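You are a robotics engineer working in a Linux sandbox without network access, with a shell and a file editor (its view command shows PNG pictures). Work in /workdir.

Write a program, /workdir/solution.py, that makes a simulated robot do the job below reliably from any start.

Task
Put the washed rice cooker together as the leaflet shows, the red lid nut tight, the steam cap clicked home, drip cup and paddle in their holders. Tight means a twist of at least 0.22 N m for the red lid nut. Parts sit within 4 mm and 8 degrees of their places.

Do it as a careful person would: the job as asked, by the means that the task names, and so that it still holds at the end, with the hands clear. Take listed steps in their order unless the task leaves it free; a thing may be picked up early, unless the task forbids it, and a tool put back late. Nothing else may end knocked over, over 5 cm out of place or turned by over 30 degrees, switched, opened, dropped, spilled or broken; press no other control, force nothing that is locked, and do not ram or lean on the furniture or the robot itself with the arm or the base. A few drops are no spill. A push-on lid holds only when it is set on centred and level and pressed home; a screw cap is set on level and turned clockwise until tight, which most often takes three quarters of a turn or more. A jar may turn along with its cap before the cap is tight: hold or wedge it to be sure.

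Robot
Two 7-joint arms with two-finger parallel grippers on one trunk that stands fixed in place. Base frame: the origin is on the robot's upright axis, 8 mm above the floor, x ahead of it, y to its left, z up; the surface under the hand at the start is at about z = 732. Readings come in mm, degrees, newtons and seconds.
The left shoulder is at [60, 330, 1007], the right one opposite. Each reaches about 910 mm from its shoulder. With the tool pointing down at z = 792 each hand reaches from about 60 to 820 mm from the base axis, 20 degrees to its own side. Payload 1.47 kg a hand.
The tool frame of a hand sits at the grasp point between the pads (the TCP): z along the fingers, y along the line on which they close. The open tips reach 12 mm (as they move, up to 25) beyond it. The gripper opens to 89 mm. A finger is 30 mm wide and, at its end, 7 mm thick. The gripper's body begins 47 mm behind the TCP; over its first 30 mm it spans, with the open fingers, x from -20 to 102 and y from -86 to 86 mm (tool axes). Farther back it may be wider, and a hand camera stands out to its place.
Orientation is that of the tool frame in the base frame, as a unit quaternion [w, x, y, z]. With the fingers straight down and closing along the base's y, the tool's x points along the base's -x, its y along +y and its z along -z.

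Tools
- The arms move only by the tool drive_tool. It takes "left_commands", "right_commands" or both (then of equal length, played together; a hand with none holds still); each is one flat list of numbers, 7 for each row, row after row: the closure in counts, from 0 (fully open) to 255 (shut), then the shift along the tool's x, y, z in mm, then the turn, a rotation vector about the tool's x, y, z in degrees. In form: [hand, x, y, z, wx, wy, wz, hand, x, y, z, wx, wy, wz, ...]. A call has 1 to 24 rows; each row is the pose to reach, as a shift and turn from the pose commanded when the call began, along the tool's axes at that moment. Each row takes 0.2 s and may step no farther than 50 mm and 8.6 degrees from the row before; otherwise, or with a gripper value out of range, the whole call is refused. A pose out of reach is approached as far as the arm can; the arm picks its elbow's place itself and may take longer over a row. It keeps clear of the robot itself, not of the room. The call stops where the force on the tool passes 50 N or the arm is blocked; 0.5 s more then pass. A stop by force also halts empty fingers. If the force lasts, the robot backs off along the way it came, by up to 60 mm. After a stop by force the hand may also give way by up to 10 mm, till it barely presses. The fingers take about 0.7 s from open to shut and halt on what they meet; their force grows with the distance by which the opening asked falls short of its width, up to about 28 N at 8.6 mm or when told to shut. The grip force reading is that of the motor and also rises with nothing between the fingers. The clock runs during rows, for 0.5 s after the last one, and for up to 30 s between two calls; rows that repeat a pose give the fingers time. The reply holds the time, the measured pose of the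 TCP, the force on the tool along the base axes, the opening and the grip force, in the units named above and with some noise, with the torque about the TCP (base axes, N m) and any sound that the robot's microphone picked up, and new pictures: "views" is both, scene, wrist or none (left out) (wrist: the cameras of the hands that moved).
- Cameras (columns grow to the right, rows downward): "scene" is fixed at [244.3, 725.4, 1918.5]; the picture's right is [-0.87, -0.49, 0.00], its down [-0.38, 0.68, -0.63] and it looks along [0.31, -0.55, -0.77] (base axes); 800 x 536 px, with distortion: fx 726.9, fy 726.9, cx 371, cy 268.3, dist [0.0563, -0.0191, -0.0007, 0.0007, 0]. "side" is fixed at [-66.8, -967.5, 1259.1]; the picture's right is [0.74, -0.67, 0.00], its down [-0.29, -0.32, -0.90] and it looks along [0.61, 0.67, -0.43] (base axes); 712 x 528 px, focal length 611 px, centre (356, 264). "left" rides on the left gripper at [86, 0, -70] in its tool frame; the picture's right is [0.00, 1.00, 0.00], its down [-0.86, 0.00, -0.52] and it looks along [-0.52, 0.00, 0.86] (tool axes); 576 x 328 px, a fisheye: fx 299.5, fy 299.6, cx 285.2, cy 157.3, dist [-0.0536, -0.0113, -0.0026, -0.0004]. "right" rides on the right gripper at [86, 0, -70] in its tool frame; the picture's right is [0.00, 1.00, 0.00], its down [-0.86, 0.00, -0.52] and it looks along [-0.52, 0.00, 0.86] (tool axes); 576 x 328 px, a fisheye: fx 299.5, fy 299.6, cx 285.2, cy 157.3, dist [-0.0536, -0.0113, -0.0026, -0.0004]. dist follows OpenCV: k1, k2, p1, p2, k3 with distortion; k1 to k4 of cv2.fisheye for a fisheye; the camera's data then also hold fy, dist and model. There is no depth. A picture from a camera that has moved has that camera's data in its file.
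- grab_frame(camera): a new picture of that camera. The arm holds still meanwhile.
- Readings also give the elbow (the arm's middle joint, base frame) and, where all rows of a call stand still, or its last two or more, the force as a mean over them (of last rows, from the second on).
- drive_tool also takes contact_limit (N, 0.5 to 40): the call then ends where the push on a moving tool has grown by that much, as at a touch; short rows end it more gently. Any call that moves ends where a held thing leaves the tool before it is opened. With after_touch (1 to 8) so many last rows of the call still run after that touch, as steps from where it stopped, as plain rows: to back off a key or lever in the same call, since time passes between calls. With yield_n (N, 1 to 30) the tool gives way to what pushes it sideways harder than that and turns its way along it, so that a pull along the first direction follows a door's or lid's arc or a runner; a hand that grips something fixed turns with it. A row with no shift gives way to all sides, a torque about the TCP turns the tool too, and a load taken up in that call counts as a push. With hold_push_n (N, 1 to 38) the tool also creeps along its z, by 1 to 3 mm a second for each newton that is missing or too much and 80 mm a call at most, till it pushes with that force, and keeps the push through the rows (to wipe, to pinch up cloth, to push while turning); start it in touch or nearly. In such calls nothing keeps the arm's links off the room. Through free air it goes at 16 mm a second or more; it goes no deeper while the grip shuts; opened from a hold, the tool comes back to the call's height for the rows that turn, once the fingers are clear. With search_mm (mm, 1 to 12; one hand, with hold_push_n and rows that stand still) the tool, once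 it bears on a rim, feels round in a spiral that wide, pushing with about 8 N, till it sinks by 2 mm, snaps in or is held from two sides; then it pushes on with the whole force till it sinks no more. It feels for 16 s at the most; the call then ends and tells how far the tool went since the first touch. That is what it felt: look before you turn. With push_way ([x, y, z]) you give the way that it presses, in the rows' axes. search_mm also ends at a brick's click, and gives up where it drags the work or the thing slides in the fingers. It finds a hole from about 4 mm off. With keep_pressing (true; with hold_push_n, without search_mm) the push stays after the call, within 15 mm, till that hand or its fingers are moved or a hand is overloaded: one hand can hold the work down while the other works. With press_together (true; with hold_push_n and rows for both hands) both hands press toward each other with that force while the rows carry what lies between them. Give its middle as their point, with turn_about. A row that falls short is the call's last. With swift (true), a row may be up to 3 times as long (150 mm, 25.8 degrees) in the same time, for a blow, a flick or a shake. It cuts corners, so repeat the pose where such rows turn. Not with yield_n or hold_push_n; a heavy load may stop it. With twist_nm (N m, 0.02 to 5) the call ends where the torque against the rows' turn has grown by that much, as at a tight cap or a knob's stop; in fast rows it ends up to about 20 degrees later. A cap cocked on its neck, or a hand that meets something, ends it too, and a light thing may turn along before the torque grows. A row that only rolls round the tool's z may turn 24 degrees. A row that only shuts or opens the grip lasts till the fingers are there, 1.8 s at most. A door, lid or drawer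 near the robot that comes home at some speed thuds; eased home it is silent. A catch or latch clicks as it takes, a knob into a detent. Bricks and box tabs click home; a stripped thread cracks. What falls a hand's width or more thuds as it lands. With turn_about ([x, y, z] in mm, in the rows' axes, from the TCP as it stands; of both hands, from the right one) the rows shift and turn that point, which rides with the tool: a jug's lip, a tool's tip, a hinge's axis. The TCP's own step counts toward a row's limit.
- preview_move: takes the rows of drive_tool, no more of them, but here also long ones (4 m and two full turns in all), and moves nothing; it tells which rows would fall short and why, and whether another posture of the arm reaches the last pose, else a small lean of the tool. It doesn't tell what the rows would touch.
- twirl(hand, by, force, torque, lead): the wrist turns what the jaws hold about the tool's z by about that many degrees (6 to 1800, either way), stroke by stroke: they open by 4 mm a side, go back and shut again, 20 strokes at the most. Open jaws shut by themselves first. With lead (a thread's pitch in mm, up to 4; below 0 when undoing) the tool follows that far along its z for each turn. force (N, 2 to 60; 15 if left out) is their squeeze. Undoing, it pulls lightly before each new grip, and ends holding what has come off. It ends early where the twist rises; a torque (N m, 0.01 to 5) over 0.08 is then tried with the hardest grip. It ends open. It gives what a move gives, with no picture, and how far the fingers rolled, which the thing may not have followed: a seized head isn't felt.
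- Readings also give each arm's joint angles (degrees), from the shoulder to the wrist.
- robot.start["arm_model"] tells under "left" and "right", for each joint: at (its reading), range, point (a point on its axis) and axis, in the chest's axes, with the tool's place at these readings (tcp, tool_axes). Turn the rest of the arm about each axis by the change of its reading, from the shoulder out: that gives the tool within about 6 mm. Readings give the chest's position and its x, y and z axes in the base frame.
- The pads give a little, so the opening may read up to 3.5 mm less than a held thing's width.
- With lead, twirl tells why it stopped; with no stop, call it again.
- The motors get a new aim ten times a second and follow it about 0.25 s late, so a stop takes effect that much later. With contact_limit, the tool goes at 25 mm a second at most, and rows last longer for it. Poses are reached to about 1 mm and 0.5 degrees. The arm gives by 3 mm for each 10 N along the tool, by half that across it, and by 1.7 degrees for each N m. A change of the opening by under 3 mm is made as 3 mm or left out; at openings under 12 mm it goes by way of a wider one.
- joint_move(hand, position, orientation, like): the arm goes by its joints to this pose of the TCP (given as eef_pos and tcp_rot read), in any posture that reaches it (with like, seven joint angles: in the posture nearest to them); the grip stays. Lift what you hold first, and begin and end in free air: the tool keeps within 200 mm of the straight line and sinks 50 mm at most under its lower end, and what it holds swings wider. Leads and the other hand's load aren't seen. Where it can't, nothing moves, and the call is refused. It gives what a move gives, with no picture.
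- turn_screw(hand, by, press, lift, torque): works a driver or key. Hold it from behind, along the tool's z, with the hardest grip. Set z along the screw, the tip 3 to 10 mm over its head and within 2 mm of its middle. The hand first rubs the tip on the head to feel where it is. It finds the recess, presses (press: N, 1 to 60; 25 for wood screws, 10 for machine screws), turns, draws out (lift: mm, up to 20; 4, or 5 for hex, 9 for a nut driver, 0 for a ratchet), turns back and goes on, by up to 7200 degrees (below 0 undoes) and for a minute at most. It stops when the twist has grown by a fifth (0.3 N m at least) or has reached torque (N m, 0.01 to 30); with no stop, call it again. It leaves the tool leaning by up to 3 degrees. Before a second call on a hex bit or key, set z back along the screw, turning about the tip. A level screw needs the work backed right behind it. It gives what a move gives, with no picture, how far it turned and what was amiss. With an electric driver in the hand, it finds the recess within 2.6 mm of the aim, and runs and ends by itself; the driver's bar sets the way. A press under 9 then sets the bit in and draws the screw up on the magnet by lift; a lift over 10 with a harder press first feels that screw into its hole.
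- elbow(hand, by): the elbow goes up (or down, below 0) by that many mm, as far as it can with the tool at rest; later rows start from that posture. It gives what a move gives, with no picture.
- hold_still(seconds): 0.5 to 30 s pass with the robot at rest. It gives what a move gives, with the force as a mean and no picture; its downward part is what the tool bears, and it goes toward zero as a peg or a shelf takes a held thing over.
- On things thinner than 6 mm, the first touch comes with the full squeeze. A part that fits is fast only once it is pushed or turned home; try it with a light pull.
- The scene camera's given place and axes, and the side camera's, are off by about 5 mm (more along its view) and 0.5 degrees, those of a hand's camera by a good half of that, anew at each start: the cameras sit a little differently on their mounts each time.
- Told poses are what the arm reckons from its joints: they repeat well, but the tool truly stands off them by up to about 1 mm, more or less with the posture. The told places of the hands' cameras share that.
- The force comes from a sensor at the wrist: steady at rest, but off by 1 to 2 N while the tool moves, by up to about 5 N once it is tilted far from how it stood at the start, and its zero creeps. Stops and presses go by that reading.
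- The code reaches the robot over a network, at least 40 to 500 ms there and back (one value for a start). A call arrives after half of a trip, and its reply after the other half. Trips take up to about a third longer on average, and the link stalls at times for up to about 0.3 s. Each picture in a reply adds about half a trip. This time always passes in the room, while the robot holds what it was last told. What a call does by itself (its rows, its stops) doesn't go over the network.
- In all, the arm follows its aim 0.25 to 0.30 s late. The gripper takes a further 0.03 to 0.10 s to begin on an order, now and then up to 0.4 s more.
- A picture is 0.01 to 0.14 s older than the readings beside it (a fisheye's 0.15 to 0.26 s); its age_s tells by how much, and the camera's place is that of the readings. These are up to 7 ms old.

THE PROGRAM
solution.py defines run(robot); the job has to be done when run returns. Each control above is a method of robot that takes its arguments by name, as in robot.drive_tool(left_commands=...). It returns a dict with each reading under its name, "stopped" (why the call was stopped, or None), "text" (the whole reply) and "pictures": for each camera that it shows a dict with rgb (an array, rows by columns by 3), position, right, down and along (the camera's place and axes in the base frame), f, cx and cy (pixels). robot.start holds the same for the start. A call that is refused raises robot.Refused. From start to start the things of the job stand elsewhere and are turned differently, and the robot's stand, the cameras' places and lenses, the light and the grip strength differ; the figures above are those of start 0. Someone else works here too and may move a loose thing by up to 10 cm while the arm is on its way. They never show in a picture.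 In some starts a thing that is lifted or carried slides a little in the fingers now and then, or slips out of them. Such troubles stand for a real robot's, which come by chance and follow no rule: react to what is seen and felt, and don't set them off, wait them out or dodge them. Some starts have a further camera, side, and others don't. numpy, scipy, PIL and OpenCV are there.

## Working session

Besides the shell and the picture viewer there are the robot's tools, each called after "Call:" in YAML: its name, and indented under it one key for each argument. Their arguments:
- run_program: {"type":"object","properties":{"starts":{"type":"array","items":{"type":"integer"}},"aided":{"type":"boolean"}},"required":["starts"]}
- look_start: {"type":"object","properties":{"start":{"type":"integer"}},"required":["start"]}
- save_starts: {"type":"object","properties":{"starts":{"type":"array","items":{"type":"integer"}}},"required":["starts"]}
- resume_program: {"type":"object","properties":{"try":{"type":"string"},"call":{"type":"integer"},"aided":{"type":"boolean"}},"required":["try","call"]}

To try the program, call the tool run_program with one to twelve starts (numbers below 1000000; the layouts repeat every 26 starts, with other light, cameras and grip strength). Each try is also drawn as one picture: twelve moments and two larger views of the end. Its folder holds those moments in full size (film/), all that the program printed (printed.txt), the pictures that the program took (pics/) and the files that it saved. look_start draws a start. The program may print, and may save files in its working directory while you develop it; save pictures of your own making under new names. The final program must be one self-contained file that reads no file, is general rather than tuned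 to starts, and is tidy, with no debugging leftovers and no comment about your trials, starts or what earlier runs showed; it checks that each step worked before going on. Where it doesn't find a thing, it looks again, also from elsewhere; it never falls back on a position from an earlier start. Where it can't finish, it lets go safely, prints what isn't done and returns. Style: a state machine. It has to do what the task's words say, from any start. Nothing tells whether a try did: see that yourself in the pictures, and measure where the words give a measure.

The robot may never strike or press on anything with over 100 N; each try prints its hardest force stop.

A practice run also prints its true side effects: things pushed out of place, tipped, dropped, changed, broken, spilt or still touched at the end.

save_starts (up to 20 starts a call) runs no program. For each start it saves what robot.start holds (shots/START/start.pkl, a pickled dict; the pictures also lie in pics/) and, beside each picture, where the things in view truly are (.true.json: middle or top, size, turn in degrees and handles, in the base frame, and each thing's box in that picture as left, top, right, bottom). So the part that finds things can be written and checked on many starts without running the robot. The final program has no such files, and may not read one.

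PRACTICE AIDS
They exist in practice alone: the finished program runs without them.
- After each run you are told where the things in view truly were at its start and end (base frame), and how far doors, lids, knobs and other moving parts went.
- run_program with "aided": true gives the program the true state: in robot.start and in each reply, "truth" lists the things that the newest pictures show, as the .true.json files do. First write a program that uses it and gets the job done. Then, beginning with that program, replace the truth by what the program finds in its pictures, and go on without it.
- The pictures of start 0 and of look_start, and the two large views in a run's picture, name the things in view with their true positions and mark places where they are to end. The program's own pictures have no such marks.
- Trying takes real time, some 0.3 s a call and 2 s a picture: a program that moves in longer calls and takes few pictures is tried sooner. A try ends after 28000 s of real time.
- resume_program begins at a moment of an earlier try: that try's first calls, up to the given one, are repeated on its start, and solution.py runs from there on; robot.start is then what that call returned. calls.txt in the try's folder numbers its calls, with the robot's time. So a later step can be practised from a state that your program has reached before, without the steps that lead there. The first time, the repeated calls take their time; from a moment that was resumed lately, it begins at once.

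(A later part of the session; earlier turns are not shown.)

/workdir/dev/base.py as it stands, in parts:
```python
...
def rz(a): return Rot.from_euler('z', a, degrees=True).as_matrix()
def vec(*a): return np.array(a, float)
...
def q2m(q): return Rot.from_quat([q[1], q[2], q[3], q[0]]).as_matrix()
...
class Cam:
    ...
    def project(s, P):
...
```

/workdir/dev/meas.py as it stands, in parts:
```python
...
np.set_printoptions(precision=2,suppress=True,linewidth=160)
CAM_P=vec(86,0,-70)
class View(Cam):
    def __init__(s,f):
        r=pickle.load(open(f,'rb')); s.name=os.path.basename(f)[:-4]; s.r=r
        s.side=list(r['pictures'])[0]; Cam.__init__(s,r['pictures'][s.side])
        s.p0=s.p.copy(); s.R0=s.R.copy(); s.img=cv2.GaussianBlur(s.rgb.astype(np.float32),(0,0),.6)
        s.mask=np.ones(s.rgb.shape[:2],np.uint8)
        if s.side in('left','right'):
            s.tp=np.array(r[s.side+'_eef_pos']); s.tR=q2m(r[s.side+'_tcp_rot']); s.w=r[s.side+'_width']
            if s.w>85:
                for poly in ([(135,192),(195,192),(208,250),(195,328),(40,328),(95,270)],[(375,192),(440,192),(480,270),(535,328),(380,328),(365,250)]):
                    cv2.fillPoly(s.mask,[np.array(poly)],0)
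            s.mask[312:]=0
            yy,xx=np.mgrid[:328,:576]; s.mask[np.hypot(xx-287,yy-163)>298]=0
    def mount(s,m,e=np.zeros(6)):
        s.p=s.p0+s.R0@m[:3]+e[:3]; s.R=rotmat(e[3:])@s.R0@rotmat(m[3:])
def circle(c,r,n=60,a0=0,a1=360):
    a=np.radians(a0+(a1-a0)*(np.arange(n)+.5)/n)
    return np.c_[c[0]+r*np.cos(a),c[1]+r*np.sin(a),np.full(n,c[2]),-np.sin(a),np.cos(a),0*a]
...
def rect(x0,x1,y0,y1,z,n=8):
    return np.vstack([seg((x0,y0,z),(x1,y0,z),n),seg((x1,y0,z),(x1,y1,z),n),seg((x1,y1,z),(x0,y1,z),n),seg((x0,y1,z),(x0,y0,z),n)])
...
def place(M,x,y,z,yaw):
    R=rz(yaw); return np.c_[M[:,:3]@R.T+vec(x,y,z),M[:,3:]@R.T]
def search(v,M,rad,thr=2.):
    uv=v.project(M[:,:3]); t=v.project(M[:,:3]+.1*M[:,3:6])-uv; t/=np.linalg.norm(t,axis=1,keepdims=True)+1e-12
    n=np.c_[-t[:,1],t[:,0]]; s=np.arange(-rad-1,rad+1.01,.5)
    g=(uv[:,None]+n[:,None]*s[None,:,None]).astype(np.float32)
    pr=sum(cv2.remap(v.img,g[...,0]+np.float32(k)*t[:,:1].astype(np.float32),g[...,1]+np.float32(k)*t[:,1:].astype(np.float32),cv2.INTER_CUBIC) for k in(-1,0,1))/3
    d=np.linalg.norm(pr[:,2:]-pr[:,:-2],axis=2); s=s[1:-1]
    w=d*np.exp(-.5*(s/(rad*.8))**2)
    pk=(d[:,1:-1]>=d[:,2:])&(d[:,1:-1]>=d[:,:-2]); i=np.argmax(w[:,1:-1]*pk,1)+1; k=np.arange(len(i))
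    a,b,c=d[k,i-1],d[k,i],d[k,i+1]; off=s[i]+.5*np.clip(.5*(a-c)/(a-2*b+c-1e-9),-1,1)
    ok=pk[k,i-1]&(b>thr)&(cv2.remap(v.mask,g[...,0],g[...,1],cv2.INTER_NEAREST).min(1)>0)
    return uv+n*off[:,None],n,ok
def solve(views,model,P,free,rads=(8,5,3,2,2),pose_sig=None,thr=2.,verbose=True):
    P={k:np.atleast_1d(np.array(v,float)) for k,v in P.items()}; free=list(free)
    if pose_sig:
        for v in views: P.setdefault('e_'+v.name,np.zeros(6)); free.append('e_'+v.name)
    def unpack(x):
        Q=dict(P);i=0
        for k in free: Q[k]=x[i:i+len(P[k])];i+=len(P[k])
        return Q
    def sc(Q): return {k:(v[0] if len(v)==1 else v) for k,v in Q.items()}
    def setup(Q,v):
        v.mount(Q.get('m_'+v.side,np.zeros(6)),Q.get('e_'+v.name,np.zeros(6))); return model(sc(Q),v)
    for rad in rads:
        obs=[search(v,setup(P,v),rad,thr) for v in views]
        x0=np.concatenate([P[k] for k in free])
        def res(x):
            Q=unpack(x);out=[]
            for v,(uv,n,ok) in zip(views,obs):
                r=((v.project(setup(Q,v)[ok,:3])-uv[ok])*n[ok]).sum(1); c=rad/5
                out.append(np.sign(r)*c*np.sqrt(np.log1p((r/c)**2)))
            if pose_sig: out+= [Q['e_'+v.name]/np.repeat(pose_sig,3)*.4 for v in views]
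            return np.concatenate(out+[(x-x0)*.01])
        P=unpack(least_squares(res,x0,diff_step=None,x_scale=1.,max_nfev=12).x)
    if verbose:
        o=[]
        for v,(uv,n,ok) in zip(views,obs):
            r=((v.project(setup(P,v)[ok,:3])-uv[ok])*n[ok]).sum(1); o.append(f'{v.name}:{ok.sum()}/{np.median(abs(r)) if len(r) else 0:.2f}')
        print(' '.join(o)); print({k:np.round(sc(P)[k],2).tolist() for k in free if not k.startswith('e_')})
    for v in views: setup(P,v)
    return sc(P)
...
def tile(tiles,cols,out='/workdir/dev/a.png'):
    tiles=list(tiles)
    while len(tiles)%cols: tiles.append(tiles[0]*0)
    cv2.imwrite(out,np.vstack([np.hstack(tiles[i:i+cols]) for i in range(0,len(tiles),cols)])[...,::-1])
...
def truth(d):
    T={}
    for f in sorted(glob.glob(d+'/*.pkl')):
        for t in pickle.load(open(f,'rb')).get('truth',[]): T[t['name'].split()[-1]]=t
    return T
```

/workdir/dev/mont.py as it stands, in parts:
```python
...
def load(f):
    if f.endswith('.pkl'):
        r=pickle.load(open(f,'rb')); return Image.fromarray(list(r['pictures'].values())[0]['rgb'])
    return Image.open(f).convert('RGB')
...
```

View /workdir/dev/a.png

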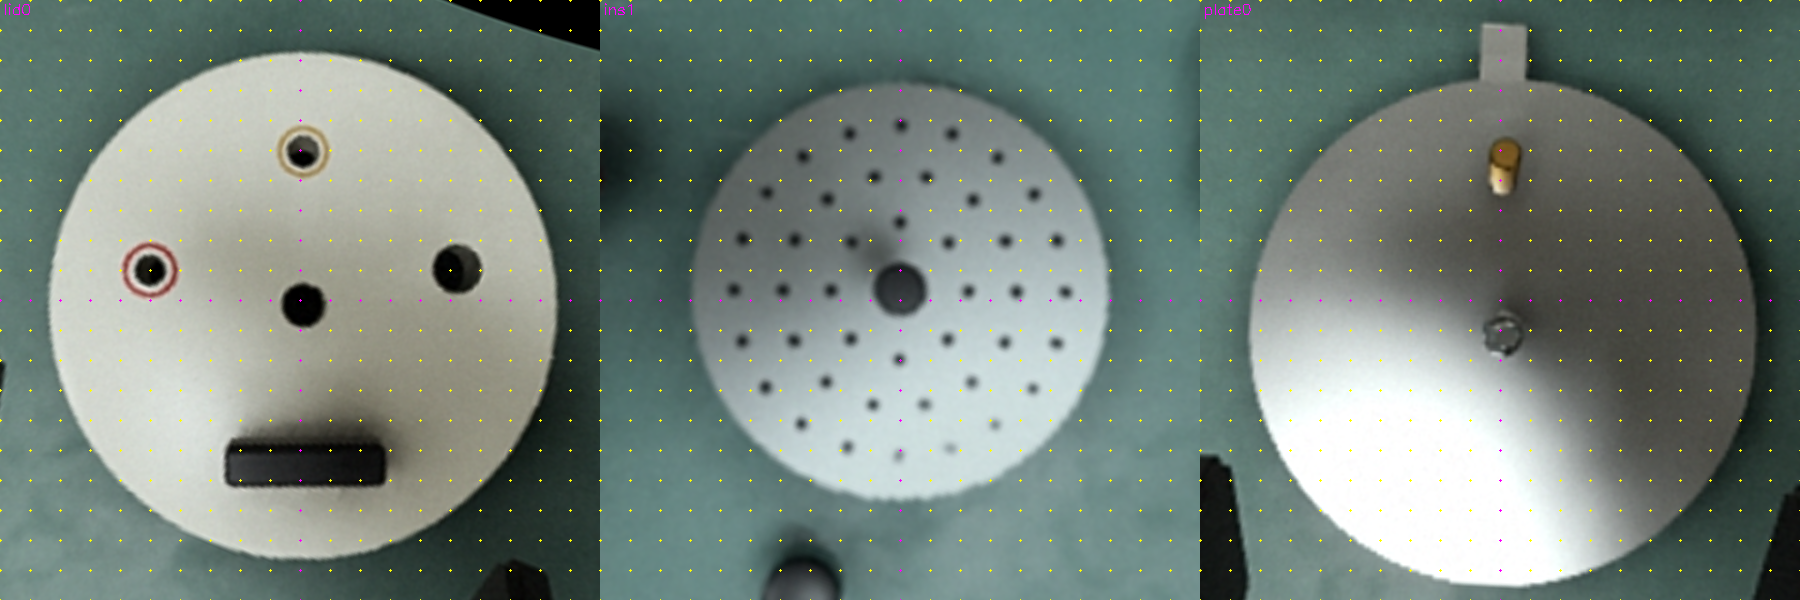

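```bash
cd /workdir/dev && cat > m2.py <<'E'
from meas import *
import json
def lid(P,v):
    return place(np.vstack([circle((0,0,0),P['r0'],24),circle((P['a'],P['b'],0),P['r1'],24),circle((-P['a'],P['b'],0),P['r2'],24),circle((0,P['c'],0),P['r3'],24)]),*P['pose'])
def plate(P,v): return place(circle((0,0,0),P['R'],80),*P['pp'],0)
def gasket(P,v): return place(np.vstack([circle((0,0,0),P['Rg'],60),circle((0,0,0),P['rg'],60)]),*P['pg'],0)
def ins(P,v):
    return place(np.vstack([circle((r*math.cos(2*math.pi*i/n),r*math.sin(2*math.pi*i/n),0),P['h'],8) for r,n in zip(P['rs'],(8,14,20)) for i in range(n)]),*P['pose'])
if __name__=='__main__':
  for d in sys.argv[1:]:
    T=truth(d); z0=T['pot']['foot_top_z'][0]
    V=[View(f) for f in sorted(glob.glob(d+'/lid*.pkl'))]
    P=dict(pose=[*T['shell']['centre'][:2],z0+22,T['shell']['yaw']],r0=7,r1=8,r2=5,r3=5.2,a=52,b=12,c=52,m_right=np.zeros(6))
    print(P['pose'])
    P=solve(V,lid,P,['pose','m_right'],rads=(8,6,4,3),verbose=False)
    P=solve(V,lid,P,list(P),rads=(2,2),pose_sig=(.3,.05)); mr=P['m_right']
    print(np.array([P['e_'+v.name] for v in V]).std(0))
    v=V[0]; print('mount',np.mean([v.tR.T@(v.p0+v.R0@mr[:3]-v.tp) for v in V],0),'told',np.mean([v.tR.T@(v.p0-v.tp) for v in V],0))
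    V=[View(f) for f in sorted(glob.glob(d+'/ins*.pkl'))]
    P=dict(pose=[*T['insert']['centre'][:2],z0+15,T['insert']['yaw']],rs=[23,39,55],h=1.8,m_left=np.zeros(6),R=69)
    print(P['pose'])
    P=solve(V,lambda P,v:place(circle((0,0,0),P['R'],60),*P['pose']),P,['pose','m_left'],rads=(10,6,4,3),verbose=False)
    P=solve(V,ins,P,['pose','m_left'],rads=(3,2),verbose=False)
    P=solve(V,ins,P,['pose','m_left','rs','h'],rads=(2,2),pose_sig=(.3,.05)); ml=P['m_left']
    print(np.array([P['e_'+v.name] for v in V]).std(0))
    print('mount',np.mean([v.tR.T@(v.p0+v.R0@ml[:3]-v.tp) for v in V],0),'told',np.mean([v.tR.T@(v.p0-v.tp) for v in V],0))
    json.dump(dict(m_left=ml.tolist(),m_right=mr.tolist()),open('cal_'+d.split('/')[-1]+'.json','w'))
E
time python3 m2.py ../runs/006_start0 ../runs/006_start5
python3 - <<'E'
from meas import *
t=[]
for s in range(12):
    r=pickle.load(open(f'../shots/{s}/start.pkl','rb'))
    for side in('left','right'):
        c=Cam(r['pictures'][side]);R=q2m(r[side+'_tcp_rot']);print(s,side,R.T@(c.p-r[side+'_eef_pos']),end=' | ')
        t.append((255*(c.rgb[170:]/255)**.6).astype(np.uint8))
    print()
tile(t[:15],3)
E
```

```text
[527.0, -662.0, 754.0, -103.0]
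lid0:96/0.07 lid1:96/0.31 lid10:96/0.13 lid2:96/0.09 lid3:96/0.10 lid4:96/0.10 lid5:96/0.11 lid6:96/0.11 lid7:96/0.14
{'pose': [526.2, -661.81, 756.27, -102.71], 'r0': 7.34, 'r1': 8.2, 'r2': 5.1, 'r3': 5.27, 'a': 51.64, 'b': 11.94, 'c': 51.67, 'm_right': [-2.41, 0.06, -4.43, -0.01, 0.18, 0.0]}
[0.1  0.08 0.1  0.01 0.01 0.02]
mount [ 88.54  -3.85 -75.22] told [ 86.3   -1.44 -71.4 ]
[662.0, 62.0, 747.0, -95.0]
ins0:336/0.09 ins1:336/0.07 ins10:331/0.07 ins2:334/0.10 ins3:334/0.10 ins4:327/0.10 ins5:334/0.10 ins6:322/0.09 ins7:335/0.08 ins8:333/0.07 ins9:329/0.11
{'pose': [662.21, 61.25, 748.63, -95.29], 'm_left': [0.44, 0.66, 0.31, -0.26, 0.24, -0.09], 'rs': [22.71, 38.72, 54.77], 'h': 1.71}
[0.06 0.11 0.09 0.01 0.01 0.01]
mount [ 84.91   0.38 -70.37] told [ 85.63  -0.06 -70.29]
[617.0, -639.0, 772.0, -85.0]
lid0:96/0.09 lid1:96/0.39 lid10:96/0.17 lid2:96/0.11 lid3:96/0.12 lid4:96/0.16 lid5:96/0.15 lid6:96/0.13 lid7:96/0.13
{'pose': [617.05, -639.35, 774.08, -84.73], 'r0': 7.04, 'r1': 7.88, 'r2': 4.76, 'r3': 4.92, 'a': 50.94, 'b': 11.79, 'c': 50.94, 'm_right': [1.12, -0.85, 0.34, -0.47, 0.07, -0.1]}
[0.06 0.08 0.12 0.01 0.01 0.01]
mount [ 86.9   -0.28 -70.58] told [ 86.34  -1.4  -71.31]
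[544.0, 81.0, 765.0, -86.0]
ins0:336/0.16 ins1:336/0.09 ins10:332/0.11 ins2:336/0.12 ins3:335/0.11 ins4:335/0.14 ins5:335/0.14 ins6:336/0.12 ins7:336/0.10 ins8:334/0.10 ins9:328/0.13
{'pose': [544.09, 81.23, 765.86, -85.61], 'm_left': [2.83, 1.85, 1.23, -0.18, -0.12, 0.26], 'rs': [22.77, 38.87, 54.96], 'h': 1.84}
[0.07 0.08 0.1  0.01 0.01 0.02]
mount [ 83.37   2.75 -70.19] told [ 85.58  -0.08 -70.28]
0 left [ 85.8    0.13 -70.1 ] | 0 right [ 86.24  -1.47 -71.33] | 
1 left [ 85.5  -0.2 -70.3] | 1 right [ 86.4  -1.4 -71.8] | 
2 left [ 86.1  -0.1 -69.9] | 2 right [ 86.34  -1.47 -71.23] | 
3 left [ 85.3  -0.2 -70.6] | 3 right [ 86.35  -1.33 -71.43] | 
4 left [ 85.5  -0.1 -70.2] | 4 right [ 86.2   -1.57 -71.4 ] | 
5 left [ 85.4    0.17 -70.4 ] | 5 right [ 86.3  -1.4 -71.3] | 
6 left [ 85.6  -0.1 -70.2] | 6 right [ 86.66  -1.1  -71.37] | 
7 left [ 85.5  -0.2 -70.5] | 7 right [ 86.4  -1.4 -71.5] | 
8 left [ 85.5   -0.03 -70.2 ] | 8 right [ 86.3  -1.3 -71.8] | 
9 left [ 85.4   -0.33 -70.3 ] | 9 right [ 86.5  -1.2 -71.5] | 
10 left [ 85.72  -0.13 -70.24] | 10 right [ 86.26  -1.17 -71.27] | 
11 left [ 85.5   0.1 -70.2] | 11 right [ 86.4  -1.3 -71.3] | 
real	0m45.048s
user	0m54.562s
sys	0m0.145s
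```

View /workdir/dev/a.png

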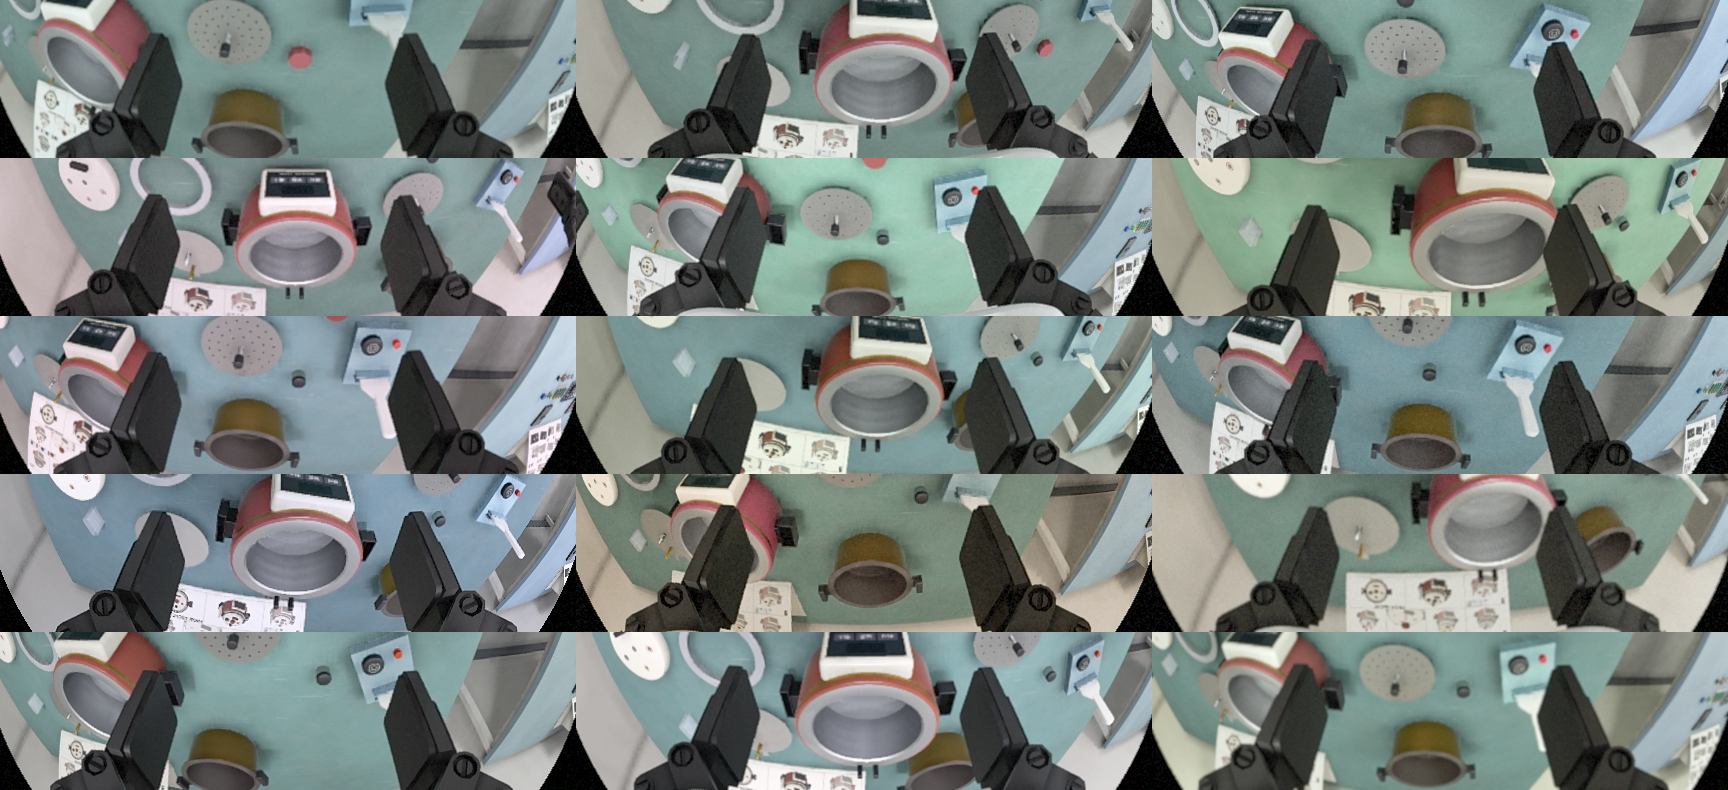

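```bash
cd /workdir/dev && python3 - <<'E'
s=open('meas.py').read()
a=s.index('    for rad in rads:'); b=s.index('    if verbose:')
s=s[:a]+'''    idx={};i=0
    for k in free: idx[k]=range(i,i+len(P[k]));i+=len(P[k])
    for rad in rads:
        x0=np.concatenate([P[k] for k in free]); Js=[];rs=[];obs=[]
        for v in views:
            uv,n,ok=search(v,setup(P,v),rad,thr); obs.append((uv,n,ok))
            f=lambda x:((v.project(setup(unpack(x),v)[ok,:3])-uv[ok])*n[ok]).sum(1)
            def f(x):
                M=setup(unpack(x),v); return ((v.project(M[ok,:3])-uv[ok])*n[ok]).sum(1)
            r=f(x0); J=np.zeros((len(r),len(x0)))
            for k in free:
                if k.startswith('e_') and k!='e_'+v.name: continue
                for i in idx[k]:
                    x=x0.copy();x[i]+=.01;J[:,i]=(f(x)-r)/.01
            Js.append(J);rs.append(r)
        J=np.vstack(Js);r=np.concatenate(rs);pw=np.zeros(len(x0))
        if pose_sig:
            for v in views: pw[idx['e_'+v.name]]=(.5/np.repeat(pose_sig,3))**2
        dx=np.zeros(len(x0))
        for c in np.geomspace(rad,rad/6,8):
            w=1/(1+((r+J@dx)/c)**2)**2
            dx=-np.linalg.solve(J.T@(J*w[:,None])+np.diag(pw+.01),J.T@(w*r)+pw*x0)
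        P=unpack(x0+dx)
'''+s[b:]
s=s.replace("r=((v.project(setup(P,v)[ok,:3])-uv[ok])*n[ok]).sum(1); o.append","M=setup(P,v); r=((v.project(M[ok,:3])-uv[ok])*n[ok]).sum(1); o.append")
s=s.replace("np.zeros(6))); return model(sc(Q),v)","np.zeros(6))); k=Q.get('k_'+v.side,np.zeros(3)); v.f=v.f0+k[0]; v.c=v.c0+k[1:]; return model(sc(Q),v)")
s=s.replace("s.p0=s.p.copy();","s.f0=s.f.copy(); s.c0=s.c.copy(); s.p0=s.p.copy();")
open('meas.py','w').write(s)
s=open('m2.py').read()
s=s.replace("rads=(2,2),pose_sig=(.3,.05)); mr=P['m_right']","rads=(2,2,2),pose_sig=(.3,.05)); mr=P['m_right']; solve(V,lid,dict(P,k_right=np.zeros(3)),[k for k in P if k[:2]!='e_']+['k_right'],rads=(2,2),pose_sig=(.3,.05))")
s=s.replace("rads=(2,2),pose_sig=(.3,.05)); ml=P['m_left']","rads=(2,2,2),pose_sig=(.3,.05)); ml=P['m_left']; solve(V,ins,dict(P,k_left=np.zeros(3)),['pose','m_left','rs','h','k_left'],rads=(2,2),pose_sig=(.3,.05))")
open('m2.py','w').write(s)
E
export OMP_NUM_THREADS=1; time python3 m2.py ../runs/006_start0 ../runs/006_start5
```

```text
[527.0, -662.0, 754.0, -103.0]
lid0:96/0.07 lid1:96/0.30 lid10:96/0.12 lid2:96/0.09 lid3:96/0.11 lid4:96/0.09 lid5:96/0.10 lid6:96/0.12 lid7:96/0.15
{'pose': [526.2, -661.79, 756.28, -102.73], 'r0': 7.33, 'r1': 8.17, 'r2': 5.09, 'r3': 5.26, 'a': 51.5, 'b': 11.91, 'c': 51.53, 'm_right': [-2.4, -0.01, -3.86, -0.02, 0.18, 0.02]}
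lid0:96/0.07 lid1:96/0.31 lid10:96/0.13 lid2:96/0.09 lid3:96/0.10 lid4:96/0.10 lid5:96/0.10 lid6:96/0.11 lid7:96/0.14
{'pose': [526.2, -661.79, 756.3, -102.67], 'r0': 7.36, 'r1': 8.22, 'r2': 5.12, 'r3': 5.29, 'a': 51.79, 'b': 11.96, 'c': 51.8, 'm_right': [-2.41, -0.06, -3.9, 0.4, 0.38, -0.03], 'k_right': [-1.58, 1.01, -2.37]}
[0.08 0.08 0.07 0.01 0.01 0.01]
mount [ 88.3   -3.84 -74.69] told [ 86.3   -1.44 -71.4 ]
[662.0, 62.0, 747.0, -95.0]
ins0:336/0.08 ins1:336/0.07 ins10:331/0.07 ins2:334/0.10 ins3:334/0.10 ins4:328/0.10 ins5:335/0.09 ins6:322/0.10 ins7:335/0.08 ins8:333/0.08 ins9:328/0.11
{'pose': [662.22, 61.24, 748.67, -95.32], 'm_left': [0.41, 0.69, 0.2, -0.26, 0.24, -0.07], 'rs': [22.72, 38.73, 54.78], 'h': 1.72}
ins0:336/0.08 ins1:336/0.08 ins10:331/0.07 ins2:334/0.10 ins3:334/0.10 ins4:328/0.09 ins5:335/0.09 ins6:322/0.10 ins7:335/0.08 ins8:334/0.07 ins9:328/0.11
{'pose': [662.22, 61.24, 748.67, -95.29], 'm_left': [0.43, 0.69, 0.21, -0.32, 0.44, -0.08], 'rs': [22.75, 38.8, 54.87], 'h': 1.72, 'k_left': [-0.49, 1.05, 0.3]}
[0.05 0.1  0.07 0.01 0.01 0.01]
mount [ 84.93   0.36 -70.47] told [ 85.63  -0.06 -70.29]
[617.0, -639.0, 772.0, -85.0]
lid0:96/0.08 lid1:96/0.35 lid10:96/0.18 lid2:96/0.10 lid3:96/0.12 lid4:96/0.14 lid5:96/0.15 lid6:96/0.12 lid7:96/0.14
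{'pose': [617.07, -639.36, 774.03, -84.76], 'r0': 7.03, 'r1': 7.87, 'r2': 4.76, 'r3': 4.93, 'a': 50.87, 'b': 11.78, 'c': 50.86, 'm_right': [1.29, -0.97, 0.66, -0.5, 0.02, -0.08]}
lid0:96/0.08 lid1:96/0.39 lid10:96/0.17 lid2:96/0.09 lid3:96/0.11 lid4:96/0.13 lid5:96/0.15 lid6:96/0.11 lid7:96/0.14
{'pose': [617.05, -639.36, 774.06, -84.71], 'r0': 7.06, 'r1': 7.9, 'r2': 4.77, 'r3': 4.94, 'a': 51.04, 'b': 11.85, 'c': 51.05, 'm_right': [1.34, -0.86, 0.4, -0.77, 0.64, -0.11], 'k_right': [-0.63, 3.28, 1.47]}
[0.06 0.09 0.09 0.01 0.01 0.01]
mount [ 86.83  -0.11 -70.25] told [ 86.34  -1.4  -71.31]
[544.0, 81.0, 765.0, -86.0]
ins0:336/0.16 ins1:336/0.09 ins10:332/0.11 ins2:335/0.12 ins3:335/0.11 ins4:334/0.14 ins5:335/0.14 ins6:335/0.12 ins7:336/0.11 ins8:334/0.10 ins9:328/0.14
{'pose': [544.1, 81.21, 765.82, -85.63], 'm_left': [2.85, 1.78, 1.35, -0.19, -0.13, 0.28], 'rs': [22.77, 38.85, 54.94], 'h': 1.85}
ins0:336/0.15 ins1:336/0.09 ins10:332/0.10 ins2:335/0.12 ins3:334/0.11 ins4:334/0.14 ins5:335/0.14 ins6:336/0.13 ins7:336/0.10 ins8:334/0.09 ins9:328/0.14
{'pose': [544.1, 81.21, 765.85, -85.61], 'm_left': [2.92, 1.78, 1.38, -0.22, 0.14, 0.27], 'rs': [22.85, 39.0, 55.16], 'h': 1.85, 'k_left': [-1.17, 1.42, 0.07]}
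[0.07 0.08 0.07 0.01 0.01 0.01]
mount [ 83.37   2.77 -70.04] told [ 85.58  -0.08 -70.28]
real	0m6.300s
user	0m6.076s
sys	0m0.155s
```

```bash
cd /workdir/dev && python3 - <<'E'
s=open('meas.py').read()
s=s.replace("    return uv+n*off[:,None],n,ok","    lum=pr.sum(2); v.pol=np.sign(lum[k,i+2]-lum[k,i])\n    return uv+n*off[:,None],n,ok")
s=s.replace("M=setup(unpack(x),v); return ((v.project(M[ok,:3])-uv[ok])*n[ok]).sum(1)","Q=unpack(x); M=setup(Q,v); return ((v.project(M[ok,:3])-uv[ok])*n[ok]).sum(1)+Q.get('b_'+v.side,0)*v.pol[ok]")
s=s.replace("*n[ok]).sum(1); o.append","*n[ok]).sum(1)+P.get('b_'+v.side,0)*v.pol[ok]; o.append")
open('meas.py','w').write(s)
s=open('m2.py').read()
s=s.replace("m_right=np.zeros(6))","m_right=np.zeros(6),b_right=0)")
open('m2.py','w').write(s)
E
export OMP_NUM_THREADS=1; time python3 m2.py ../runs/006_start0 ../runs/006_start5 | grep -v 'ins0\|m_left'
```

```text
[527.0, -662.0, 754.0, -103.0]
lid0:96/0.08 lid1:96/0.16 lid10:96/0.10 lid2:96/0.10 lid3:96/0.11 lid4:96/0.10 lid5:96/0.10 lid6:96/0.11 lid7:96/0.13
{'pose': [526.19, -661.78, 756.32, -102.71], 'r0': 8.07, 'r1': 8.95, 'r2': 5.82, 'r3': 6.0, 'a': 52.15, 'b': 12.07, 'c': 52.18, 'm_right': [-2.51, 0.5, -6.52, 0.07, 0.2, 0.0], 'b_right': -0.87}
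lid0:96/0.08 lid1:96/0.16 lid10:96/0.11 lid2:96/0.10 lid3:96/0.11 lid4:96/0.09 lid5:96/0.10 lid6:96/0.11 lid7:96/0.13
{'pose': [526.22, -661.79, 756.28, -102.67], 'r0': 8.03, 'r1': 8.91, 'r2': 5.81, 'r3': 5.98, 'a': 51.83, 'b': 11.97, 'c': 51.84, 'm_right': [-2.43, 0.39, -6.39, 0.36, 0.44, -0.03], 'b_right': -0.9, 'k_right': [1.69, 1.32, -1.53]}
[0.07 0.07 0.06 0.01 0.01 0.01]
mount [ 89.24  -3.94 -77.23] told [ 86.3   -1.44 -71.4 ]
[662.0, 62.0, 747.0, -95.0]
[0.05 0.1  0.07 0.01 0.01 0.01]
mount [ 84.93   0.36 -70.47] told [ 85.63  -0.06 -70.29]
[617.0, -639.0, 772.0, -85.0]
lid0:96/0.09 lid1:96/0.17 lid10:96/0.11 lid2:96/0.17 lid3:96/0.10 lid4:96/0.09 lid5:96/0.13 lid6:96/0.14 lid7:96/0.10
{'pose': [617.06, -639.38, 774.09, -84.71], 'r0': 8.0, 'r1': 8.88, 'r2': 5.71, 'r3': 5.86, 'a': 51.86, 'b': 12.01, 'c': 51.87, 'm_right': [1.06, -0.24, -3.39, -0.37, 0.09, -0.12], 'b_right': -1.13}
lid0:96/0.08 lid1:96/0.15 lid10:96/0.10 lid2:96/0.16 lid3:96/0.10 lid4:96/0.10 lid5:96/0.11 lid6:96/0.14 lid7:96/0.08
{'pose': [617.06, -639.39, 774.01, -84.69], 'r0': 7.89, 'r1': 8.74, 'r2': 5.62, 'r3': 5.77, 'a': 51.17, 'b': 11.87, 'c': 51.2, 'm_right': [1.15, -0.36, -2.78, -0.62, 0.37, -0.13], 'b_right': -1.11, 'k_right': [3.13, 1.6, 1.45]}
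[0.06 0.09 0.09 0.01 0.01 0.01]
mount [ 88.3   -0.35 -74.09] told [ 86.34  -1.4  -71.31]
[544.0, 81.0, 765.0, -86.0]
[0.07 0.08 0.07 0.01 0.01 0.01]
mount [ 83.37   2.77 -70.04] told [ 85.58  -0.08 -70.28]
real	0m6.357s
user	0m6.085s
sys	0m0.164s
```

```bash
cd /workdir/dev && python3 - <<'E'
s=open('meas.py').read()
s=s.replace("s.img=cv2.GaussianBlur(s.rgb.astype(np.float32),(0,0),.6)","s.img=cv2.GaussianBlur(255*(s.rgb.astype(np.float32)/255)**GAM,(0,0),.6)")
s=s.replace("CAM_P=vec(86,0,-70)","CAM_P=vec(86,0,-70); GAM=float(os.environ.get('GAM',2.2))")
s=s.replace("thr=2.","thr=.3")
open('meas.py','w').write(s)
s=open('m2.py').read()
import re
s=re.sub(r"; solve\(V,(lid|ins),dict.*","",s)
open('m2.py','w').write(s)
E
export OMP_NUM_THREADS=1; for g in 3 2.2; do GAM=$g python3 m2.py ../runs/006_start0 ../runs/006_start5 | grep 'lid0\|pose\|mount'; done
python3 - <<'E'
from meas import *
for d in ('006_start0','006_start5'):
  for n in ('lid3','ins3'):
    v=View(f'../runs/{d}/{n}.pkl'); print(v.rgb[225,125:205:1,1].tolist())
E
```

```text
lid0:96/0.05 lid1:96/0.13 lid10:96/0.07 lid2:96/0.06 lid3:96/0.08 lid4:96/0.09 lid5:96/0.10 lid6:96/0.07 lid7:96/0.10
{'pose': [526.19, -661.75, 756.33, -102.83], 'r0': 8.22, 'r1': 9.05, 'r2': 5.91, 'r3': 6.02, 'a': 51.95, 'b': 12.0, 'c': 51.95, 'm_right': [-2.61, 0.87, -5.76, 0.17, 0.22, 0.1], 'b_right': -0.55}
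mount [ 88.53  -4.05 -76.78] told [ 86.3   -1.44 -71.4 ]
{'pose': [662.2, 61.25, 748.67, -95.34], 'm_left': [0.47, 0.77, 0.12, -0.25, 0.23, -0.04], 'rs': [22.75, 38.75, 54.79], 'h': 2.27}
mount [ 84.91   0.42 -70.58] told [ 85.63  -0.06 -70.29]
lid0:96/0.07 lid1:96/0.18 lid10:96/0.10 lid2:96/0.08 lid3:96/0.12 lid4:96/0.10 lid5:96/0.09 lid6:96/0.10 lid7:96/0.08
{'pose': [617.06, -639.35, 774.05, -85.03], 'r0': 8.22, 'r1': 9.04, 'r2': 5.77, 'r3': 5.89, 'a': 52.05, 'b': 12.04, 'c': 52.05, 'm_right': [1.07, 0.12, -4.19, -0.3, 0.05, 0.19], 'b_right': -0.43}
mount [ 88.4   -0.33 -74.96] told [ 86.34  -1.4  -71.31]
{'pose': [544.09, 81.19, 765.8, -85.59], 'm_left': [2.64, 1.81, 1.06, -0.18, -0.08, 0.25], 'rs': [22.82, 38.9, 54.99], 'h': 2.32}
mount [ 83.49   2.56 -70.31] told [ 85.58  -0.08 -70.28]
lid0:96/0.08 lid1:96/0.12 lid10:96/0.08 lid2:96/0.07 lid3:96/0.08 lid4:96/0.09 lid5:96/0.09 lid6:96/0.07 lid7:96/0.11
{'pose': [526.19, -661.76, 756.32, -102.8], 'r0': 8.17, 'r1': 9.01, 'r2': 5.88, 'r3': 6.01, 'a': 51.97, 'b': 12.01, 'c': 51.98, 'm_right': [-2.59, 0.79, -5.84, 0.15, 0.21, 0.09], 'b_right': -0.62}
mount [ 88.64  -4.02 -76.81] told [ 86.3   -1.44 -71.4 ]
{'pose': [662.2, 61.25, 748.68, -95.33], 'm_left': [0.47, 0.75, 0.22, -0.25, 0.23, -0.05], 'rs': [22.73, 38.73, 54.77], 'h': 2.1}
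mount [ 84.87   0.41 -70.49] told [ 85.63  -0.06 -70.29]
lid0:96/0.07 lid1:96/0.17 lid10:96/0.10 lid2:96/0.08 lid3:96/0.10 lid4:96/0.08 lid5:96/0.09 lid6:96/0.09 lid7:96/0.08
{'pose': [617.06, -639.35, 774.05, -84.97], 'r0': 8.16, 'r1': 8.99, 'r2': 5.76, 'r3': 5.87, 'a': 51.95, 'b': 12.01, 'c': 51.94, 'm_right': [1.08, 0.05, -3.75, -0.31, 0.06, 0.13], 'b_right': -0.62}
mount [ 88.24  -0.32 -74.55] told [ 86.34  -1.4  -71.31]
{'pose': [544.09, 81.19, 765.8, -85.6], 'm_left': [2.68, 1.8, 1.13, -0.18, -0.09, 0.26], 'rs': [22.81, 38.89, 54.98], 'h': 2.19}
mount [ 83.46   2.6  -70.25] told [ 85.58  -0.08 -70.28]
[134, 135, 135, 136, 133, 133, 134, 133, 133, 131, 134, 132, 132, 130, 129, 128, 127, 126, 122, 118, 112, 111, 119, 150, 189, 200, 200, 199, 205, 200, 130, 54, 12, 8, 10, 10, 11, 11, 11, 11, 11, 10, 7, 9, 6, 6, 5, 4, 7, 16, 23, 24, 24, 25, 25, 25, 27, 28, 25, 26, 25, 21, 33, 88, 146, 146, 141, 140, 143, 143, 142, 142, 144, 141, 140, 141, 140, 139, 140, 142]
[145, 145, 145, 143, 141, 143, 144, 143, 142, 143, 146, 149, 134, 97, 50, 15, 7, 9, 8, 7, 8, 10, 10, 7, 6, 4, 3, 3, 3, 5, 4, 4, 9, 13, 15, 15, 17, 17, 17, 17, 17, 18, 18, 19, 18, 16, 17, 18, 31, 50, 62, 64, 61, 61, 64, 67, 68, 71, 76, 79, 82, 86, 90, 94, 98, 104, 107, 111, 113, 116, 117, 118, 120, 121, 121, 121, 123, 122, 125, 125]
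[177, 177, 175, 178, 177, 177, 175, 173, 172, 172, 174, 175, 179, 176, 178, 177, 176, 179, 177, 161, 127, 79, 34, 13, 12, 11, 7, 5, 4, 6, 8, 9, 8, 3, 3, 5, 7, 7, 8, 13, 16, 19, 17, 17, 21, 20, 23, 17, 18, 17, 21, 21, 22, 23, 26, 35, 38, 39, 34, 29, 29, 20, 12, 13, 10, 10, 13, 15, 19, 18, 22, 27, 34, 45, 56, 66, 71, 77, 79, 81]
[129, 132, 132, 134, 130, 113, 63, 16, 8, 11, 12, 7, 7, 9, 7, 8, 7, 8, 7, 7, 9, 5, 7, 3, 3, 6, 13, 13, 13, 16, 14, 13, 14, 14, 13, 12, 16, 15, 16, 15, 15, 17, 12, 13, 61, 155, 148, 145, 146, 138, 135, 134, 133, 133, 136, 136, 138, 136, 133, 135, 137, 138, 137, 138, 140, 136, 131, 132, 133, 131, 135, 131, 131, 134, 135, 135, 133, 136, 134, 131]
```

```bash
cd /workdir/dev && cat > m3.py <<'E'
from meas import *
import json
from m2 import lid
def gasket(P,v): return place(np.vstack([circle((0,0,0),P['Rg'],60),circle((0,0,0),P['rg'],60)]),*P['pg'],0)
def plate(P,v): return place(circle((0,0,0),P['Rp'],80),*P['pp'],0)
def both(P,v): return np.vstack([gasket(P,v),plate(P,v)])
for d in sys.argv[1:]:
    T=truth(d); z0=T['pot']['foot_top_z'][0]
    V=[View(f) for k in ('gasket','plate','cup','survR','holdR') for f in sorted(glob.glob(d+f'/{k}*.pkl'))]
    P=json.load(open('cal_'+d.split('/')[-1]+'.json'))
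    c=vec(*T['plate']['centre'])+rz(T['plate']['yaw'])@vec(0,-9.5,0)
    P.update(pg=[*T['gasket']['centre'][:2],z0+14],pp=[*c[:2],z0+8],Rg=88,rg=70,Rp=87,b_right=0)
    print(P)
    P=solve(V,both,P,['pg','pp','Rg','rg','Rp'],rads=(5,4,3,2))
    P=solve(V,both,P,['pg','pp','Rg','rg','Rp','b_right'],rads=(2,2),pose_sig=(.3,.05))
    P=solve(V,both,P,['pg','pp','Rg','rg','Rp','b_right','m_right'],rads=(2,2),pose_sig=(.3,.05))
E
export OMP_NUM_THREADS=1; python3 m3.py ../runs/006_start0 ../runs/006_start5
```

```text
{'m_left': [0.4699524622594523, 0.7484083066150802, 0.22302817204440903, -0.24852390398494387, 0.2286670398548715, -0.0544837824172105], 'm_right': [-2.585345713112799, 0.7932645654823778, -5.837636970921728, 0.15133138989215178, 0.21479085885108665, 0.086312050335515], 'pg': [573.0, -442.0, 746.0], 'pp': [np.float64(805.5708115594074), np.float64(-467.8422412376511), 740.0], 'Rg': 88, 'rg': 70, 'Rp': 87, 'b_right': 0}
gasket0:115/0.66 gasket1:147/0.37 plate0:75/0.11 plate1:66/0.09 plate3:130/0.34 cup0:82/0.17 cup1:75/0.31 cup2:114/0.21 survR0:200/0.21 survR1:99/0.17 holdR0:131/0.20 holdR1:146/0.24 holdR2:124/0.22
{'pg': [572.29, -440.87, 745.34], 'pp': [804.54, -467.19, 741.14], 'Rg': 87.45, 'rg': 70.45, 'Rp': 86.79}
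gasket0:115/0.55 gasket1:147/0.34 plate0:75/0.11 plate1:66/0.08 plate3:130/0.11 cup0:82/0.10 cup1:76/0.07 cup2:114/0.17 survR0:200/0.15 survR1:99/0.08 holdR0:131/0.14 holdR1:146/0.19 holdR2:125/0.14
{'pg': [572.19, -440.84, 745.68], 'pp': [804.54, -467.18, 741.17], 'Rg': 87.39, 'rg': 70.3, 'Rp': 86.81, 'b_right': 0.03}
gasket0:115/0.57 gasket1:147/0.27 plate0:75/0.11 plate1:66/0.09 plate3:130/0.11 cup0:82/0.09 cup1:76/0.07 cup2:114/0.12 survR0:200/0.14 survR1:99/0.10 holdR0:131/0.15 holdR1:146/0.21 holdR2:125/0.11
{'pg': [572.13, -440.84, 745.77], 'pp': [804.37, -467.12, 741.17], 'Rg': 87.42, 'rg': 70.2, 'Rp': 86.88, 'b_right': 0.09, 'm_right': [-2.11, 0.85, -5.83, 0.13, 0.11, 0.08]}
{'m_left': [2.680012649168403, 1.8002590153031908, 1.1290842766650946, -0.18379429771667988, -0.08777416761876, 0.25855698479338496], 'm_right': [1.0778661717481228, 0.04623526901665269, -3.750990807808256, -0.31005396915556555, 0.05818150148484042, 0.12731053731346534], 'pg': [554.0, -416.0, 764.0], 'pp': [np.float64(788.5057871433186), np.float64(-424.66845478132626), 758.0], 'Rg': 88, 'rg': 70, 'Rp': 87, 'b_right': 0}
gasket0:117/0.64 gasket1:143/0.50 plate0:83/0.11 plate1:66/0.18 plate3:127/0.26 cup0:62/0.25 cup1:55/0.37 cup2:104/0.24 survR0:200/0.14 survR1:119/0.27 holdR0:130/0.24 holdR1:143/0.34 holdR2:114/0.35
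{'pg': [552.95, -415.87, 763.2], 'pp': [788.75, -424.7, 759.12], 'Rg': 87.35, 'rg': 70.77, 'Rp': 86.81}
gasket0:116/0.69 gasket1:143/0.40 plate0:82/0.10 plate1:66/0.11 plate3:127/0.16 cup0:62/0.14 cup1:55/0.15 cup2:103/0.16 survR0:200/0.12 survR1:119/0.15 holdR0:130/0.19 holdR1:143/0.17 holdR2:113/0.14
{'pg': [553.08, -415.8, 763.51], 'pp': [788.72, -424.78, 759.06], 'Rg': 87.42, 'rg': 70.78, 'Rp': 86.86, 'b_right': 0.06}
gasket0:116/0.69 gasket1:143/0.49 plate0:82/0.11 plate1:65/0.11 plate3:127/0.16 cup0:62/0.15 cup1:54/0.12 cup2:103/0.14 survR0:200/0.12 survR1:119/0.15 holdR0:130/0.19 holdR1:142/0.15 holdR2:113/0.13
{'pg': [553.17, -416.0, 763.21], 'pp': [788.87, -424.69, 758.87], 'Rg': 87.48, 'rg': 70.76, 'Rp': 86.95, 'b_right': 0.1, 'm_right': [1.44, 0.23, -3.66, -0.24, -0.01, 0.03]}
```

```bash
cd /workdir/dev && cat >> meas.py <<'E'
import json
def load(d,*pats):
    d='/workdir/runs/'+d; C=json.load(open('/workdir/dev/cal_'+d.split('/')[-1]+'.json'))
    V=[View(f) for k in pats for f in sorted(glob.glob(d+f'/{k}.pkl'))]
    for v in V: v.mount(np.array(C['m_'+v.side]))
    return V,C
E
cat > m4.py <<'E'
from meas import *
t=[]
for d,pat in (('006_start0',('lid*','plate*','cup*','gasket*')),('006_start5',('ins*','pot*'))):
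    V,C=load(d,*pat); v=V[0]
    im=np.mean([u.rgb for u in V],0); im=(255*(im/255)**.45).astype(np.uint8)
    for sg,x0 in((-1,60),(1,360)):
        k=4.5;c=cv2.resize(im[188:328,x0:x0+160],None,fx=k,fy=k,interpolation=cv2.INTER_CUBIC)
        M=np.vstack([rect(-15,15,44.4*sg,51.4*sg,12,10),rect(-15,15,44.4*sg,51.4*sg,-25,10)])
        for p in v.project(M[:,:3]@v.tR.T+v.tp): cv2.circle(c,(int((p[0]-x0+.5)*k),int((p[1]-188+.5)*k)),1,(255,255,0),-1)
        t.append(c)
tile(t,2)
E
python3 m4.py
```

```text
(no output)
```

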